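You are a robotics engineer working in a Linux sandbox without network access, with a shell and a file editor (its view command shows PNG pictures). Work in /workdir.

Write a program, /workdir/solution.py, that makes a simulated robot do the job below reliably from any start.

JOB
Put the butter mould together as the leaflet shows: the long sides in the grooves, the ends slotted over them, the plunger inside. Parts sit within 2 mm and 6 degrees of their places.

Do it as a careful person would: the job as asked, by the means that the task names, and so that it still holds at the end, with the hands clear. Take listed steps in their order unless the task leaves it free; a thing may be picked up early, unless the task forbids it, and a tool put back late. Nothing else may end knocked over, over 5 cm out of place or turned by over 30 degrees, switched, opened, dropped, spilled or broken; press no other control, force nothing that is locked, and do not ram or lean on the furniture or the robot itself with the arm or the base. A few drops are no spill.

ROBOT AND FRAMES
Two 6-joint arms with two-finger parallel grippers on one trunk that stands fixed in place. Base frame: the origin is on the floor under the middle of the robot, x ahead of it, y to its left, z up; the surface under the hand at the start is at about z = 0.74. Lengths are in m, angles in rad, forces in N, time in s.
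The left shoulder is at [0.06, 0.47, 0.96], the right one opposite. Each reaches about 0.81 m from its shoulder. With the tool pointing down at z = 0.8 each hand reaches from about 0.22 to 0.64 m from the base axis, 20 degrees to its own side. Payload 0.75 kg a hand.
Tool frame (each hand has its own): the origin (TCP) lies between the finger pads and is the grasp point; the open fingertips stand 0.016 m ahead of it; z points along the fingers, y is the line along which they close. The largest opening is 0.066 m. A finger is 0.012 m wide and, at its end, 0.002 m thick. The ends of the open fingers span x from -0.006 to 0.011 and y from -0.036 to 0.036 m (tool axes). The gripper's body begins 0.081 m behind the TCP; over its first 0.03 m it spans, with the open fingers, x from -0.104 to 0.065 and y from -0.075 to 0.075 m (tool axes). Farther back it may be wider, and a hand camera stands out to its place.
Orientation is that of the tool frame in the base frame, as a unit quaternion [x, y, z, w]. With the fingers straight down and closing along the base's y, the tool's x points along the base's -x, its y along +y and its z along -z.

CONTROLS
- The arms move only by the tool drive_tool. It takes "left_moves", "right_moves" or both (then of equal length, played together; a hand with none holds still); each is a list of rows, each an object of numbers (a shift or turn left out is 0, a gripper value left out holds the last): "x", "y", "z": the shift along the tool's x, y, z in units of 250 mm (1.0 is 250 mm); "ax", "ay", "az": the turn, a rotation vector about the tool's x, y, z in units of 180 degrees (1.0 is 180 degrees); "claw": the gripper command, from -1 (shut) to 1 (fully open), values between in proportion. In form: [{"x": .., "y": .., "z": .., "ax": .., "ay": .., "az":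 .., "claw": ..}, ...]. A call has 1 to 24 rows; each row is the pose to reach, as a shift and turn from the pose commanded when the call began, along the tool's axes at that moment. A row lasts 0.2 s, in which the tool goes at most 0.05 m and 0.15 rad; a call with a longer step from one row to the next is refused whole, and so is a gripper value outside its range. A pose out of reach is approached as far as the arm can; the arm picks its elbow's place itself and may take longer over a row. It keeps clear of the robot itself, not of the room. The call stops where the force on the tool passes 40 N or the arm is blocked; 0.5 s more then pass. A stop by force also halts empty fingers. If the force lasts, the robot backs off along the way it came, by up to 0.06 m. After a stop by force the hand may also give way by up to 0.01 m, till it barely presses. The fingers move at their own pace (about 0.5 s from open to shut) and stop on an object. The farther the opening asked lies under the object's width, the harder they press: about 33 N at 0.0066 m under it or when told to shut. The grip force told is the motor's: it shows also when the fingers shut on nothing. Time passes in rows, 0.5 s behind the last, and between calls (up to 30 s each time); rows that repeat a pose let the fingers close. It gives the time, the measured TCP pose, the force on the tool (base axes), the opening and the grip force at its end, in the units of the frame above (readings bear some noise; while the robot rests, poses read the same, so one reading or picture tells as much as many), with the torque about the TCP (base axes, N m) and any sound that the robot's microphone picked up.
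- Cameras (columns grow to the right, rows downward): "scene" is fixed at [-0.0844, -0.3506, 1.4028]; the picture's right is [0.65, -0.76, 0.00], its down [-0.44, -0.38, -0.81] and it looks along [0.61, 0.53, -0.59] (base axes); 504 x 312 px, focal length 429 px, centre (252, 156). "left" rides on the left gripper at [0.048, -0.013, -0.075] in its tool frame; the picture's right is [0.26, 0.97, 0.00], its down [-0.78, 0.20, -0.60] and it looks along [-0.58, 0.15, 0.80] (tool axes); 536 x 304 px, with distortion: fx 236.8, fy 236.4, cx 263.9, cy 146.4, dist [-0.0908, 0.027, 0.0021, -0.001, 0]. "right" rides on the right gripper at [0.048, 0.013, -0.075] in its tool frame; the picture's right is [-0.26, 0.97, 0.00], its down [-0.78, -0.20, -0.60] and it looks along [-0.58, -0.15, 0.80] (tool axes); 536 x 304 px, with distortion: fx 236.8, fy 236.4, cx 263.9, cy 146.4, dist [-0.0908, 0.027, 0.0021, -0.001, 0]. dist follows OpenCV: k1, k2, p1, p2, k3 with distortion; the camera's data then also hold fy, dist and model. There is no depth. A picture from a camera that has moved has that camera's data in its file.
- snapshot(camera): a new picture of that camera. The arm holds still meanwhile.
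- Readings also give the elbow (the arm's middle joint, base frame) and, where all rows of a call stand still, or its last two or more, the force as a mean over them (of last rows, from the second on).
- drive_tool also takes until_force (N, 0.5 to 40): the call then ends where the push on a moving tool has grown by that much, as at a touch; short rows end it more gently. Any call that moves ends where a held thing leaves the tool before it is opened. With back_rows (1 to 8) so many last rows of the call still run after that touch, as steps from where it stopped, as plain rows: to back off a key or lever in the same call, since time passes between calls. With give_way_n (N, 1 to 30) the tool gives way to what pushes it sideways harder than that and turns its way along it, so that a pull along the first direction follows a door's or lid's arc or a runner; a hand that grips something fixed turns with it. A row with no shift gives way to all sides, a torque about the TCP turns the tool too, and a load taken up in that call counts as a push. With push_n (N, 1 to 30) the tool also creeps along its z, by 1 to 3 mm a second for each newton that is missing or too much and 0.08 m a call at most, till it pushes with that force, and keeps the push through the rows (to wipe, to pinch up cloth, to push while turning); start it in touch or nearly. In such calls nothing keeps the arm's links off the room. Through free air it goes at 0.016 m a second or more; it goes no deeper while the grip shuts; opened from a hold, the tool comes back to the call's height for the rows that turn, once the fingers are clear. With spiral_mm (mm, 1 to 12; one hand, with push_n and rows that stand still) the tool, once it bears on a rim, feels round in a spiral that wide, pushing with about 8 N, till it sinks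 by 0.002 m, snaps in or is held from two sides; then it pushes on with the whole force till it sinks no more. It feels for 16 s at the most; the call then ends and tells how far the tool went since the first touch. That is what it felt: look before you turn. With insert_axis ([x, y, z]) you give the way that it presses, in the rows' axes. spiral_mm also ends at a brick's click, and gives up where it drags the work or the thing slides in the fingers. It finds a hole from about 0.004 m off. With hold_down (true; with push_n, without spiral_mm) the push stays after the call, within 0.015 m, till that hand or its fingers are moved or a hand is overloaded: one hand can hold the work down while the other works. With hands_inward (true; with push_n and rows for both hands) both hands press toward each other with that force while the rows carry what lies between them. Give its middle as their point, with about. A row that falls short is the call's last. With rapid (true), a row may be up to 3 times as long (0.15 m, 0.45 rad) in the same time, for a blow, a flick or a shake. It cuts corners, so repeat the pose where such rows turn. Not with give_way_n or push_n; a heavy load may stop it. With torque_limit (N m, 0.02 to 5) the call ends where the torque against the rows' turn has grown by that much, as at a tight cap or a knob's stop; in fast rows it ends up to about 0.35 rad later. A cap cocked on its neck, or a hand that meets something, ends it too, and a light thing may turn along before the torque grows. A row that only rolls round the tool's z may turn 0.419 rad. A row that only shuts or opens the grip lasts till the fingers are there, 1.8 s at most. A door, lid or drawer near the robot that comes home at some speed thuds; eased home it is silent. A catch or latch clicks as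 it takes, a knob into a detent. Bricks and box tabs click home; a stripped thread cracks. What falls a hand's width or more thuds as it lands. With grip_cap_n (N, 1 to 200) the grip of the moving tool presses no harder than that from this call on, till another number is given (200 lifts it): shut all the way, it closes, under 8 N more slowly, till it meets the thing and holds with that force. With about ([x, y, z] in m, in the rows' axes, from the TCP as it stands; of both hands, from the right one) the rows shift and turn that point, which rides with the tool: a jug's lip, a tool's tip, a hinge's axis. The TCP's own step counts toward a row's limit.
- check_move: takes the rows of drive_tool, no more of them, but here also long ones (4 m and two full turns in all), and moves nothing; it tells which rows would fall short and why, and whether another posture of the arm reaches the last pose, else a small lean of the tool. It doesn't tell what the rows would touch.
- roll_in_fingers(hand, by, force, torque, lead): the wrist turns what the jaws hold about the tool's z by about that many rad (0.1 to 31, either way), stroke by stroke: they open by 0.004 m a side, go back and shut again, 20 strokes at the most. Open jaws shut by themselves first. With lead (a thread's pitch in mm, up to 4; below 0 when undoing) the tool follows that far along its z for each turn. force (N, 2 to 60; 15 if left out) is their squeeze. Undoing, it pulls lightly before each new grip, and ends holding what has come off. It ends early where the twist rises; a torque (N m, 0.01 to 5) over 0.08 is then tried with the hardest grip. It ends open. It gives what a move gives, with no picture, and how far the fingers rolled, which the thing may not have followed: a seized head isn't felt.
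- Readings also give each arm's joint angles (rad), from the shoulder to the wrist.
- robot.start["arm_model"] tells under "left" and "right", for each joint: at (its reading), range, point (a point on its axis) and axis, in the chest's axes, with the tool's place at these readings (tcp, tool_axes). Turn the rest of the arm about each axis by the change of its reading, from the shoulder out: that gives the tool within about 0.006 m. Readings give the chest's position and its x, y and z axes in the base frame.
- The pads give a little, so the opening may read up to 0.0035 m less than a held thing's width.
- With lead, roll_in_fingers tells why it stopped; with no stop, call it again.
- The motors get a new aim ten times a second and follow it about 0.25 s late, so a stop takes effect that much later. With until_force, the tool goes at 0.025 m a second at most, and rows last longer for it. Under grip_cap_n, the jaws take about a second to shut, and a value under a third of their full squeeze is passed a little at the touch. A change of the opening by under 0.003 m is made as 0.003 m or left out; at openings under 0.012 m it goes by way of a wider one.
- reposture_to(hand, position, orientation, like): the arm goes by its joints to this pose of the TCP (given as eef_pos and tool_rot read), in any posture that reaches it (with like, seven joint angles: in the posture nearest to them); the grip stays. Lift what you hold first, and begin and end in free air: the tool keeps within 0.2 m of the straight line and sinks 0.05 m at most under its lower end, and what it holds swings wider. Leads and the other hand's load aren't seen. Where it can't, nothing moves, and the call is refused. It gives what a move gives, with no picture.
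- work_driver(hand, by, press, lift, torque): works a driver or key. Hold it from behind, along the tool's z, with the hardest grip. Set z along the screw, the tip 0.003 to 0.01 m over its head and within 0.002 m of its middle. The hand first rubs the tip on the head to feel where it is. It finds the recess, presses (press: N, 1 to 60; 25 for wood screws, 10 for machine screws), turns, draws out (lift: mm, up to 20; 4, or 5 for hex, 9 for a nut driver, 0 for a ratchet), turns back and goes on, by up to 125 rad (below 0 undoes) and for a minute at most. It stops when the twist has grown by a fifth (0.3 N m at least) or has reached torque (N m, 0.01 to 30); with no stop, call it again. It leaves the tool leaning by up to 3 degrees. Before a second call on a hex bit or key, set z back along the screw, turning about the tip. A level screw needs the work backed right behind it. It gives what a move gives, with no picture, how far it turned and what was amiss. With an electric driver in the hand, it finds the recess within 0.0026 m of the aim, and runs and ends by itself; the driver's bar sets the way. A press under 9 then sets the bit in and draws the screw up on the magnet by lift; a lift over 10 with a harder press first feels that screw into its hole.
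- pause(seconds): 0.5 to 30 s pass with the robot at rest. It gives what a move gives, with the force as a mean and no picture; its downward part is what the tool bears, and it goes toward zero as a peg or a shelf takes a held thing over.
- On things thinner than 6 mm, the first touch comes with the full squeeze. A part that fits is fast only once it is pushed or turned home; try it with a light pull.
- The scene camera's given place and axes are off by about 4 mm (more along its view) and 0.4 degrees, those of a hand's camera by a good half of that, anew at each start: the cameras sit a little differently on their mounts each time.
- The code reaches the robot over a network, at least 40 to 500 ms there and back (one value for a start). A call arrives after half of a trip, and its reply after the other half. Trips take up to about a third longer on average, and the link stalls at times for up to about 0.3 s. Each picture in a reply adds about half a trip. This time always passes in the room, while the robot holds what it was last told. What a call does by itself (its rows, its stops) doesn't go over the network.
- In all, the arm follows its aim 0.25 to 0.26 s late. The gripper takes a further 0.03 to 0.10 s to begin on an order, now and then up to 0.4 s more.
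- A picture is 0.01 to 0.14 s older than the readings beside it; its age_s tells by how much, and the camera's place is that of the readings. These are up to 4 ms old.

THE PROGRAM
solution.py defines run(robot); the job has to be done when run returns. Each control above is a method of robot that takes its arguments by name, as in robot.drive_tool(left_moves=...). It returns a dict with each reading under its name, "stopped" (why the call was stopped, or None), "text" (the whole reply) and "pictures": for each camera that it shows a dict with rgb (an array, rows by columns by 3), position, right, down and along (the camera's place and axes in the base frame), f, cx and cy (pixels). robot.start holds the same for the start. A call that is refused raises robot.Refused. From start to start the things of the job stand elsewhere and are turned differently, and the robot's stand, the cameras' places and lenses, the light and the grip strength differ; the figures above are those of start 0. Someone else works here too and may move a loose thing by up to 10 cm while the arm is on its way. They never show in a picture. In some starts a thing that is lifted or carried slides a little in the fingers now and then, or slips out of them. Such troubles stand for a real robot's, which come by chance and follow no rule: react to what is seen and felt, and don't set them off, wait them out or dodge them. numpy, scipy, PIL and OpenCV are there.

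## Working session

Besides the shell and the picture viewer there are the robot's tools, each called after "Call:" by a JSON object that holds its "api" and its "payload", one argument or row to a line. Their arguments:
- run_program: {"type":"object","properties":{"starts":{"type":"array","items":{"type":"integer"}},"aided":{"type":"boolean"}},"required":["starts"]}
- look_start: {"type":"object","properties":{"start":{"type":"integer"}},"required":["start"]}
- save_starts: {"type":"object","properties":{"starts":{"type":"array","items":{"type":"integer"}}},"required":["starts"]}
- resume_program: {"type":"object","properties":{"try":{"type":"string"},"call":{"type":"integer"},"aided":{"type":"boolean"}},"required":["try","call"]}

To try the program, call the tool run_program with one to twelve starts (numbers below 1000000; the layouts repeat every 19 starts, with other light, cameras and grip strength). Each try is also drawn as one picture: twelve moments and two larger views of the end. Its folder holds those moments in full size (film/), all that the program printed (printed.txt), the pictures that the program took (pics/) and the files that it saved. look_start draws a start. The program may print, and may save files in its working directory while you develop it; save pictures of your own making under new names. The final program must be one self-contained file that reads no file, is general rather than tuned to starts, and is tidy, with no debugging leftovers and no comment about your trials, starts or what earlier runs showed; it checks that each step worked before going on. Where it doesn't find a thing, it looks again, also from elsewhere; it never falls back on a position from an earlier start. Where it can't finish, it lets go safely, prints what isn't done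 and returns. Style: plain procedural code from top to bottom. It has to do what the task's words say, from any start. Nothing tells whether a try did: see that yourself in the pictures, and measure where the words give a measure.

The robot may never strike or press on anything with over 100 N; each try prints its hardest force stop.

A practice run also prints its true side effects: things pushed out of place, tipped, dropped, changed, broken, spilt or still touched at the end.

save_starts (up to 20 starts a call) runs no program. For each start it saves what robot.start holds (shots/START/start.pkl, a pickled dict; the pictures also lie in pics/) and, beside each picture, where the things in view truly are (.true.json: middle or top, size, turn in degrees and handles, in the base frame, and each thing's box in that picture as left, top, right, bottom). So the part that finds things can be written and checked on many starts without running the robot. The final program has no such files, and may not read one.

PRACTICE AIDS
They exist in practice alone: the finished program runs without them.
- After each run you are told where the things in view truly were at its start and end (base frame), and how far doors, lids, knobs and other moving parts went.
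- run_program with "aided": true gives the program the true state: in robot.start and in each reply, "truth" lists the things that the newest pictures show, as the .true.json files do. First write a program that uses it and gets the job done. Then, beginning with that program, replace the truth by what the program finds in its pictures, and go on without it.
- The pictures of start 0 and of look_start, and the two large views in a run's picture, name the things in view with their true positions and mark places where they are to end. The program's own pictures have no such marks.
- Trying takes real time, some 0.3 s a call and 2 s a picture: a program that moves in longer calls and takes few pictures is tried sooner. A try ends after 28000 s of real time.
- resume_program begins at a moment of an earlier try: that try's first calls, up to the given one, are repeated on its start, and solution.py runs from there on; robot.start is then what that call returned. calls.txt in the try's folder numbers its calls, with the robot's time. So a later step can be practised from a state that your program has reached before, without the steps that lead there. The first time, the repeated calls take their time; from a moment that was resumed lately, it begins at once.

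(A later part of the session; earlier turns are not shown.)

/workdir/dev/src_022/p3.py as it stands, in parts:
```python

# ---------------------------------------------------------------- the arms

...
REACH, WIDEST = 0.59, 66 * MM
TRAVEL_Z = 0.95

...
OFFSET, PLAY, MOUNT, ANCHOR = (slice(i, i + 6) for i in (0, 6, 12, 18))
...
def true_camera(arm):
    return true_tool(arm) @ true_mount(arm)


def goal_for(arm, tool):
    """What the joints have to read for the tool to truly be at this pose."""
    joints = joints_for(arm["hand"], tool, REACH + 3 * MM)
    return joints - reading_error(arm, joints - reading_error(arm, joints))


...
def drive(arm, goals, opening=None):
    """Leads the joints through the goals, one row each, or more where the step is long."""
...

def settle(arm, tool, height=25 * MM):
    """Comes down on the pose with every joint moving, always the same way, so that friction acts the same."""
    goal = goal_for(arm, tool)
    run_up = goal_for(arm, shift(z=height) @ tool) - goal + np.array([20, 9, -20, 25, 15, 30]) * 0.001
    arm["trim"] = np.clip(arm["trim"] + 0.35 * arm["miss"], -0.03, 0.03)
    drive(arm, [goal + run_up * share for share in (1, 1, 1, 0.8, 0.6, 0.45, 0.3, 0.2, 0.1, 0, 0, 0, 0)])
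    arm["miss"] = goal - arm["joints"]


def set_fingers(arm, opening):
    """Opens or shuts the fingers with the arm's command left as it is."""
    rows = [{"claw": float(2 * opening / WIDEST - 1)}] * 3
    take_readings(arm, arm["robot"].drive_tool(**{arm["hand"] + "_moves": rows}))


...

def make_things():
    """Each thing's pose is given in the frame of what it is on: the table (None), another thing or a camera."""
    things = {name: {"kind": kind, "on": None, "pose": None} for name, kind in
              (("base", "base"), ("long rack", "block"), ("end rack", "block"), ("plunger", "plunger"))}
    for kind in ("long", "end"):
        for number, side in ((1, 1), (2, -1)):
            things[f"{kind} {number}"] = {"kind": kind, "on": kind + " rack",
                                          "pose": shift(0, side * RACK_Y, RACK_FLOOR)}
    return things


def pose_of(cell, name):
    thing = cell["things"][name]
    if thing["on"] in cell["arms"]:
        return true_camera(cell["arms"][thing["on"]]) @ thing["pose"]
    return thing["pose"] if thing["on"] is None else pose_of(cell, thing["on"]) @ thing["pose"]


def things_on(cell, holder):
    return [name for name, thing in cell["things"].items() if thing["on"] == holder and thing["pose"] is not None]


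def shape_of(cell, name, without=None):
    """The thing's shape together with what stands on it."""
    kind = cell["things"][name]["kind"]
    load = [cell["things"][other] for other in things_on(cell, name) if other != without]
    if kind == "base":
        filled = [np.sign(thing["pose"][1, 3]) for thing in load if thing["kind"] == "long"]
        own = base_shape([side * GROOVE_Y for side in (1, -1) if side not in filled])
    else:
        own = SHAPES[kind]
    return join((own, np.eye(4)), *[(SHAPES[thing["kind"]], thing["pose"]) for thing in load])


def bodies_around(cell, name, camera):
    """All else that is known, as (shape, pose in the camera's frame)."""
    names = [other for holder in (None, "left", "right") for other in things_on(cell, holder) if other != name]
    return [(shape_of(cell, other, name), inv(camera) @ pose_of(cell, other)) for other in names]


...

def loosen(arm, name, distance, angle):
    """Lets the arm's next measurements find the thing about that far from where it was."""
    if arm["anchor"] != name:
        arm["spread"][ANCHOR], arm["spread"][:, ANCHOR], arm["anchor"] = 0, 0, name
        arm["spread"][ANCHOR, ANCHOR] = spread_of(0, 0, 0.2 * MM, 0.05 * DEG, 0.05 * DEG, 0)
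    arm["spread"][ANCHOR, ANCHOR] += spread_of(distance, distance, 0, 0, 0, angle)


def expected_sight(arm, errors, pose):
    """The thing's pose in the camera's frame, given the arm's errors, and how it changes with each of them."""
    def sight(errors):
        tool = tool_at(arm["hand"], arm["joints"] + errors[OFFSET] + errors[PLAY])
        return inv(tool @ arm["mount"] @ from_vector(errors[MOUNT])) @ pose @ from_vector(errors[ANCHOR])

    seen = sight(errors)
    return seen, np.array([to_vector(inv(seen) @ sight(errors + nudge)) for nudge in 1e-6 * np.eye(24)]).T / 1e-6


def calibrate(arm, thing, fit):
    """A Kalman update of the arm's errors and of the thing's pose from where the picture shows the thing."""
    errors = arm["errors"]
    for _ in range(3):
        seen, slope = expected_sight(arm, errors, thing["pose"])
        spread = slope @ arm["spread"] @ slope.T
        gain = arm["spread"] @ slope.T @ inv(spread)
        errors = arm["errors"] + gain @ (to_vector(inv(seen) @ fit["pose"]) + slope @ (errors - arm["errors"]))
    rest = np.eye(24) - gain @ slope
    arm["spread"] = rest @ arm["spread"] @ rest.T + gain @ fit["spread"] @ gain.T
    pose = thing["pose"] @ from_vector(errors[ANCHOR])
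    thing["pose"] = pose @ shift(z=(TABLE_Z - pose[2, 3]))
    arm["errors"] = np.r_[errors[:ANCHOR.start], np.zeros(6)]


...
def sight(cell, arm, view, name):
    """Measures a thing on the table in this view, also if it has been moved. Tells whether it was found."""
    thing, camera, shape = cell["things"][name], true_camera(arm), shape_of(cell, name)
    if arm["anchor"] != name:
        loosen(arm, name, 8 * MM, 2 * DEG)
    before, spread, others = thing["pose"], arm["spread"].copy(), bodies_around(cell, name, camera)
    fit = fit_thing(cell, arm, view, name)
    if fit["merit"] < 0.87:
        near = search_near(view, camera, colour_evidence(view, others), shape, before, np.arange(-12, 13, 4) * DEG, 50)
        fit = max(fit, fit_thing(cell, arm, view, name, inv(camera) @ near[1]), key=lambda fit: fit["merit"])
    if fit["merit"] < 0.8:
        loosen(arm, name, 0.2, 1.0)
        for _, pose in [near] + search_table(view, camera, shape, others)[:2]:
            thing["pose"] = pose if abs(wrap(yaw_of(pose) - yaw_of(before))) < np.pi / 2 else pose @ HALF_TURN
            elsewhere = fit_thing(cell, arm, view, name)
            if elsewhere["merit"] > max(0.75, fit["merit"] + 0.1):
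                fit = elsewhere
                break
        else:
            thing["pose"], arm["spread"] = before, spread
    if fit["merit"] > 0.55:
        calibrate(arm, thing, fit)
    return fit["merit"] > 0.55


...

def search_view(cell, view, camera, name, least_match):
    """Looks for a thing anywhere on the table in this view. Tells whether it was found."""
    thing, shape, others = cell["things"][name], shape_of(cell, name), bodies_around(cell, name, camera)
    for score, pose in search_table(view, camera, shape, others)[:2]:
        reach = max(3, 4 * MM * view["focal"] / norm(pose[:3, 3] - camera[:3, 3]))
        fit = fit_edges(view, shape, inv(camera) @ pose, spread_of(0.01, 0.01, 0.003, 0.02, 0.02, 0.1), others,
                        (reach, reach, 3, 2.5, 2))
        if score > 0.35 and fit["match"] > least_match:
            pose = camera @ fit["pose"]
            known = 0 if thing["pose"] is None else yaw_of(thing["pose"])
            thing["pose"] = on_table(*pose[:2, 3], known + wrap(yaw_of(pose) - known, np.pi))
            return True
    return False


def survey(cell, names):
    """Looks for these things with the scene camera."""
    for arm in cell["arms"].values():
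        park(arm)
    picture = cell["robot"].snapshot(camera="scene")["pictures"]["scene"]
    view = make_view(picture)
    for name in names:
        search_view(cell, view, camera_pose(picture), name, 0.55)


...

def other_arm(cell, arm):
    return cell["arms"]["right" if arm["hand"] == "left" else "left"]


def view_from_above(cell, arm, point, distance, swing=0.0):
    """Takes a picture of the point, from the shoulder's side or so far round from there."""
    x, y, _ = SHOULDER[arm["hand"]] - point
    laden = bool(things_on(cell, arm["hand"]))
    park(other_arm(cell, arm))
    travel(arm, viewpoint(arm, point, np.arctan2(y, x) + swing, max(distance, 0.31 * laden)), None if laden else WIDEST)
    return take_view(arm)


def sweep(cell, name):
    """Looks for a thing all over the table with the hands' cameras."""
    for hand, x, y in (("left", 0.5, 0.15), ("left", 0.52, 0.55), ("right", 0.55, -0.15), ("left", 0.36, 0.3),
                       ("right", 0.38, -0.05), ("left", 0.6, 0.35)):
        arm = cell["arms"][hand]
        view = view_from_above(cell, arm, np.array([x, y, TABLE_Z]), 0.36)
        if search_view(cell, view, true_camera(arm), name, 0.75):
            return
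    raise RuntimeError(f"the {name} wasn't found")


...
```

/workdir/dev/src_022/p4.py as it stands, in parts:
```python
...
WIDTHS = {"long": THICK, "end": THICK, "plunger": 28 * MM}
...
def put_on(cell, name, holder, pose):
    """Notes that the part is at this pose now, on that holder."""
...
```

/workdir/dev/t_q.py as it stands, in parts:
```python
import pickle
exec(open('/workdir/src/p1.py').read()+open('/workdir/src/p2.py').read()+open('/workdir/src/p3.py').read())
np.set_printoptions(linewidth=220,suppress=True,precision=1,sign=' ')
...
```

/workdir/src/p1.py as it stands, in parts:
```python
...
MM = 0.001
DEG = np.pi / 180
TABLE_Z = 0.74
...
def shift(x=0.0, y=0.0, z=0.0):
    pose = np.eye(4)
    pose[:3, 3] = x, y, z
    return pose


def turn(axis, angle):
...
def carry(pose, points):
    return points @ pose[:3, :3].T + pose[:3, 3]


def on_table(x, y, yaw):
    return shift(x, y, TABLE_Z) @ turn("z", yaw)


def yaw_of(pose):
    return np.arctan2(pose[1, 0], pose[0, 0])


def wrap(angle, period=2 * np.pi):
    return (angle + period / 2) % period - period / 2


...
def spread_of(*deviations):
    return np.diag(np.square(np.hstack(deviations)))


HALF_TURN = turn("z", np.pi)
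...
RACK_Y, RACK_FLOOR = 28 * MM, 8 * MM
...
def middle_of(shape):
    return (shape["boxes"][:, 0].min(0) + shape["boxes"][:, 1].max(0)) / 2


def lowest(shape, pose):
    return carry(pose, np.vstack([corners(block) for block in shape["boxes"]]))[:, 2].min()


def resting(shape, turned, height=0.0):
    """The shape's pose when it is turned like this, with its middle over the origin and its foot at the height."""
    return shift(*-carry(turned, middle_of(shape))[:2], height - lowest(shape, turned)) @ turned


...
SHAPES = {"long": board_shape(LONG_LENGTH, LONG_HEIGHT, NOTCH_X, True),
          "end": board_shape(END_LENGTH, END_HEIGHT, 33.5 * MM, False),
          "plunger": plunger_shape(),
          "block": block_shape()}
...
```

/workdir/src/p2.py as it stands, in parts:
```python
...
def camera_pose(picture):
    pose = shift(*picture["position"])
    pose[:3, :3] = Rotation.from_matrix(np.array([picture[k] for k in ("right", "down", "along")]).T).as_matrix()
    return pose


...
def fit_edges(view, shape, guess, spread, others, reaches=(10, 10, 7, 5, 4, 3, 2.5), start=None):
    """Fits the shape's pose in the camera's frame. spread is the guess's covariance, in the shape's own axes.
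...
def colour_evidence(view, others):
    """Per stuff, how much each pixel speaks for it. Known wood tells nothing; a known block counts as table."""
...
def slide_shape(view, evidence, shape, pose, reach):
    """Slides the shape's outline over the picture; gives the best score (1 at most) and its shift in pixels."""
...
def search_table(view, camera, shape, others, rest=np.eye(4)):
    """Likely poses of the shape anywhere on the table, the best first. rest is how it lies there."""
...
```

```bash
cd /workdir && python - <<'EOF'
p=open('src/p3.py').read()
def rep(old,new,count=1):
    global p
    assert old in p, old
    p=p.replace(old,new) if count==0 else p.replace(old,new,count)
def between(a,b,new):
    global p
    i=p.index(a); j=p.index(b,i) if b else len(p)
    p=p[:i]+new+p[j:]

rep("TRAVEL_Z = 0.95","TRAVEL_Z = 0.92")
between('def settle(','def set_fingers','''def settle(arm, tool, back=(0, 0, 25 * MM)):
    """Comes to the pose from so far back with every joint moving, always the same way, so that friction acts
    the same."""
    goal = goal_for(arm, tool)
    run_up = goal_for(arm, shift(*back) @ tool) - goal + np.array([20, 9, -20, 25, 15, 30]) * 0.001
    arm["trim"] = np.clip(arm["trim"] + 0.35 * arm["miss"], -0.03, 0.03)
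    drive(arm, [goal + run_up * share for share in (1, 1, 1, 0.8, 0.6, 0.45, 0.3, 0.2, 0.1, 0, 0, 0, 0)])
    arm["miss"] = goal - arm["joints"]


''')
between('def make_things','def pose_of','''def make_things():
    """Each thing's pose is given in the frame of what it is on: the table (None), another thing or a camera.
    A part that is "astray" has fallen or is in the other hand, and may be at any height and tilt."""
    things = {name: {"kind": kind, "on": None, "pose": None} for name, kind in
              (("base", "base"), ("long rack", "block"), ("end rack", "block"), ("plunger", "plunger"))}
    for kind, (number, side) in product(("long", "end"), ((1, 1), (2, -1))):
        things[f"{kind} {number}"] = {"kind": kind, "on": kind + " rack", "pose": shift(0, side * RACK_Y, RACK_FLOOR)}
    return {name: dict(thing, astray=False, last_seen=None, tries=0) for name, thing in things.items()}


''')
between('def shape_of','def shape_of','''def put_on(cell, name, holder, pose, astray=False):
    """Notes that the thing is at this pose now, on that holder."""
    if holder in cell["arms"]:
        pose = inv(true_camera(cell["arms"][holder])) @ pose
    elif holder:
        pose = inv(pose_of(cell, holder)) @ pose
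    cell["things"][name].update(on=holder, pose=pose, astray=astray)
    drop_anchor(cell["arms"].values(), name)


def drop_anchor(arms, name):
    for arm in arms:
        if arm["anchor"] == name:
            arm["anchor"] = None


def forget(cell, name):
    """Notes that the thing has to be looked for."""
    if cell["things"][name]["pose"] is not None:
        cell["things"][name].update(last_seen=pose_of(cell, name), on=None, pose=None)


''')
between('def bodies_around','# -------','''def bodies_around(cell, name, frame=np.eye(4)):
    """All else that is known, as (shape, pose in that frame)."""
    names = [other for holder in (None, "left", "right") for other in things_on(cell, holder) if other != name]
    return [(shape_of(cell, other, name), inv(frame) @ pose_of(cell, other)) for other in names]


def other_arm(cell, arm):
    return cell["arms"]["right" if arm["hand"] == "left" else "left"]


''')
i=p.rindex('def other_arm'); j=p.index('def view_from_above'); p=p[:i]+p[j:]
between('def loosen','def expected_sight','''def loosen(cell, arm, name, distance, angle):
    """Lets the arm's next measurements find the thing about that far from where it was."""
    if arm["anchor"] != name:
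        arm["spread"][ANCHOR], arm["spread"][:, ANCHOR], arm["anchor"] = 0, 0, name
        arm["spread"][ANCHOR, ANCHOR] = spread_of(0, 0, 0.2 * MM, 0.05 * DEG, 0.05 * DEG, 0)
    free = cell["things"][name]["astray"]
    arm["spread"][ANCHOR, ANCHOR] += spread_of(distance, distance, free * distance, [free * angle] * 2, angle)


''')
rep('''    thing["pose"] = pose @ shift(z=(TABLE_Z - pose[2, 3]))
''','''    thing["pose"] = pose if thing["astray"] else pose @ shift(z=TABLE_Z - pose[2, 3])
''')
rep('''    if arm["anchor"] != name:
        loosen(arm, name, 8 * MM, 2 * DEG)
''','''    drop_anchor([other_arm(cell, arm)], name)
    if arm["anchor"] != name:
        loosen(cell, arm, name, 8 * MM, (4 if thing["astray"] else 2) * DEG)
''')
between('''        loosen(arm, name, 0.2, 1.0)''','''            elsewhere = fit_thing''','''        loosen(cell, arm, name, *((20 * MM, 15 * DEG) if thing["astray"] else (0.2, 1.0)))
        rest = shift(*-carry(before, middle_of(shape))[:2], -TABLE_Z) @ before
        for _, pose in [near] + search_table(view, camera, shape, others, rest)[:2]:
            thing["pose"] = pose if pose[:3, 0] @ before[:3, 0] > 0 else pose @ HALF_TURN
''')
between('def search_view','def survey','''def search_upright(cell, view, camera, name, least_match=0.75):
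    """Looks in this view for a thing that stands anywhere on the table. Tells whether it was found."""
    shape, others, last = shape_of(cell, name), bodies_around(cell, name, camera), cell["things"][name]["last_seen"]
    for score, pose in search_table(view, camera, shape, others)[:2]:
        reach = max(3, 4 * MM * view["focal"] / norm(pose[:3, 3] - camera[:3, 3]))
        fit = fit_edges(view, shape, inv(camera) @ pose, spread_of(0.01, 0.01, 0.003, 0.02, 0.02, 0.1), others,
                        (reach, reach, 3, 2.5, 2))
        if score > 0.35 and fit["match"] > least_match:
            pose, known = camera @ fit["pose"], 0 if last is None else yaw_of(last)
            put_on(cell, name, None, on_table(*pose[:2, 3], known + wrap(yaw_of(pose) - known, np.pi)))
            return True
    return False


def ways_to_lie(kind):
    """How a fallen part may have come to rest: (roll, pitch, height of its foot)."""
    if kind == "plunger":
        ways = [(0, 0, 0), (102, 0, 0), (0, 118, 0), (25, 0, 0), (0, 20, 0), (75, 0, 0), (0, 0, 22), (102, 0, 22),
                (0, 0, 72), (20, 0, 55), (0, 15, 55)]
    else:
        ways = [(90, 0, 0), (90, 0, 22), (90, 0, 72), (90, 15, 0), (90, -15, 0), (0, 0, 8), (0, 15, 8), (30, 0, 0),
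                (60, 0, 0), (120, 0, 0), (150, 0, 0)]
    return [resting(SHAPES[kind], turn("y", pitch * DEG) @ turn("x", roll * DEG), height * MM)
            for roll, pitch, height in ways]


def search_astray(cell, view, camera, name):
    """Looks in this view for a part that may lie anywhere and anyhow. Tells whether it was found."""
    kind = cell["things"][name]["kind"]
    shape, others = SHAPES[kind], bodies_around(cell, name, camera)
    starts = [item for rest in ways_to_lie(kind) for item in search_table(view, camera, shape, others, rest)[:2]]
    starts = [pose for score, pose in starts if score > 0.3] + [cell["things"][name]["last_seen"]]
    overturn = shift(*middle_of(shape)) @ turn("x", np.pi) @ shift(*-middle_of(shape))
    evidence, found = colour_evidence(view, others), []
    for start, flip in product(starts, [np.eye(4)] if kind == "plunger" else [np.eye(4), overturn]):
        if start is None:
            continue
        fit = {"pose": inv(camera) @ start @ flip}
        for reaches in ((10, 10, 7, 5), (5, 4, 3, 2.5)):
            fit = fit_edges(view, shape, fit["pose"], spread_of([10 * MM] * 3, [10 * DEG] * 3), others, reaches)
        score = slide_shape(view, evidence, shape, fit["pose"], 1)[0]
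        if fit["even"] > 0.65 and fit["support"] > 20 and lowest(shape, camera @ fit["pose"]) > TABLE_Z - 10 * MM:
            found.append((fit["even"] + fit["match"] + score, camera @ fit["pose"]))
    if found:
        put_on(cell, name, None, max(found, key=lambda item: item[0])[1], astray=True)
    return bool(found)


''')
rep("search_view(cell, view, camera_pose(picture), name, 0.55)","search_upright(cell, view, camera_pose(picture), name, 0.55)")
between('def sweep',None,'''def nearest_arm(cell, point):
    return cell["arms"]["left" if point[1] > 0 else "right"]


def locate(cell, name):
    """If the thing's place isn't known, looks for it where it was last and then all over the table."""
    thing = cell["things"][name]
    search = search_astray if thing["kind"] in WIDTHS else search_upright
    stops = [(x, y, 0.36, 0) for x, y in ((0.5, 0.15), (0.52, 0.55), (0.55, -0.15), (0.34, 0.3), (0.34, -0.05),
                                          (0.6, 0.35), (0.34, 0.62))]
    if thing["last_seen"] is not None:
        stops = [(*thing["last_seen"][:2, 3], 0.28, swing) for swing in (0, 0.9, -0.9)] + stops
    for x, y, distance, swing in stops:
        if thing["pose"] is None:
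            arm = nearest_arm(cell, (x, y))
            view = view_from_above(cell, arm, np.array([x, y, TABLE_Z]), distance, swing)
            search(cell, view, true_camera(arm), name)
    if thing["pose"] is None:
        raise RuntimeError(f"the {name} wasn't found")


def look_at(cell, arm, name):
    """Measures a thing with the hand's camera and gives the view. Looks again, also from elsewhere, if need be."""
    for swing, distance in ((0, 0.24), (0.7, 0.3), (-0.7, 0.3), (0, 0.24)):
        expected = carry(pose_of(cell, name), middle_of(shape_of(cell, name)))
        view = view_from_above(cell, arm, expected, distance, swing)
        found = sight(cell, arm, view, name)
        if found and norm(carry(pose_of(cell, name), middle_of(shape_of(cell, name))) - expected) < 20 * MM:
            return view
    forget(cell, name)
    raise RuntimeError(f"the {name} isn't where it was")
''')
open('src/p3.py','w').write(p)
EOF
grep -n "loosen(" src/*.py
```

```text
src/p3.py:266:def loosen(cell, arm, name, distance, angle):
src/p3.py:329:        loosen(cell, arm, name, 8 * MM, (4 if thing["astray"] else 2) * DEG)
src/p3.py:336:        loosen(cell, arm, name, *((20 * MM, 15 * DEG) if thing["astray"] else (0.2, 1.0)))
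src/p4.py:148:    loosen(arm, name, 5 * MM, 2 * DEG)
src/p5.py:130:    loosen(arm, "base", 2 * MM, 0.5 * DEG)
```

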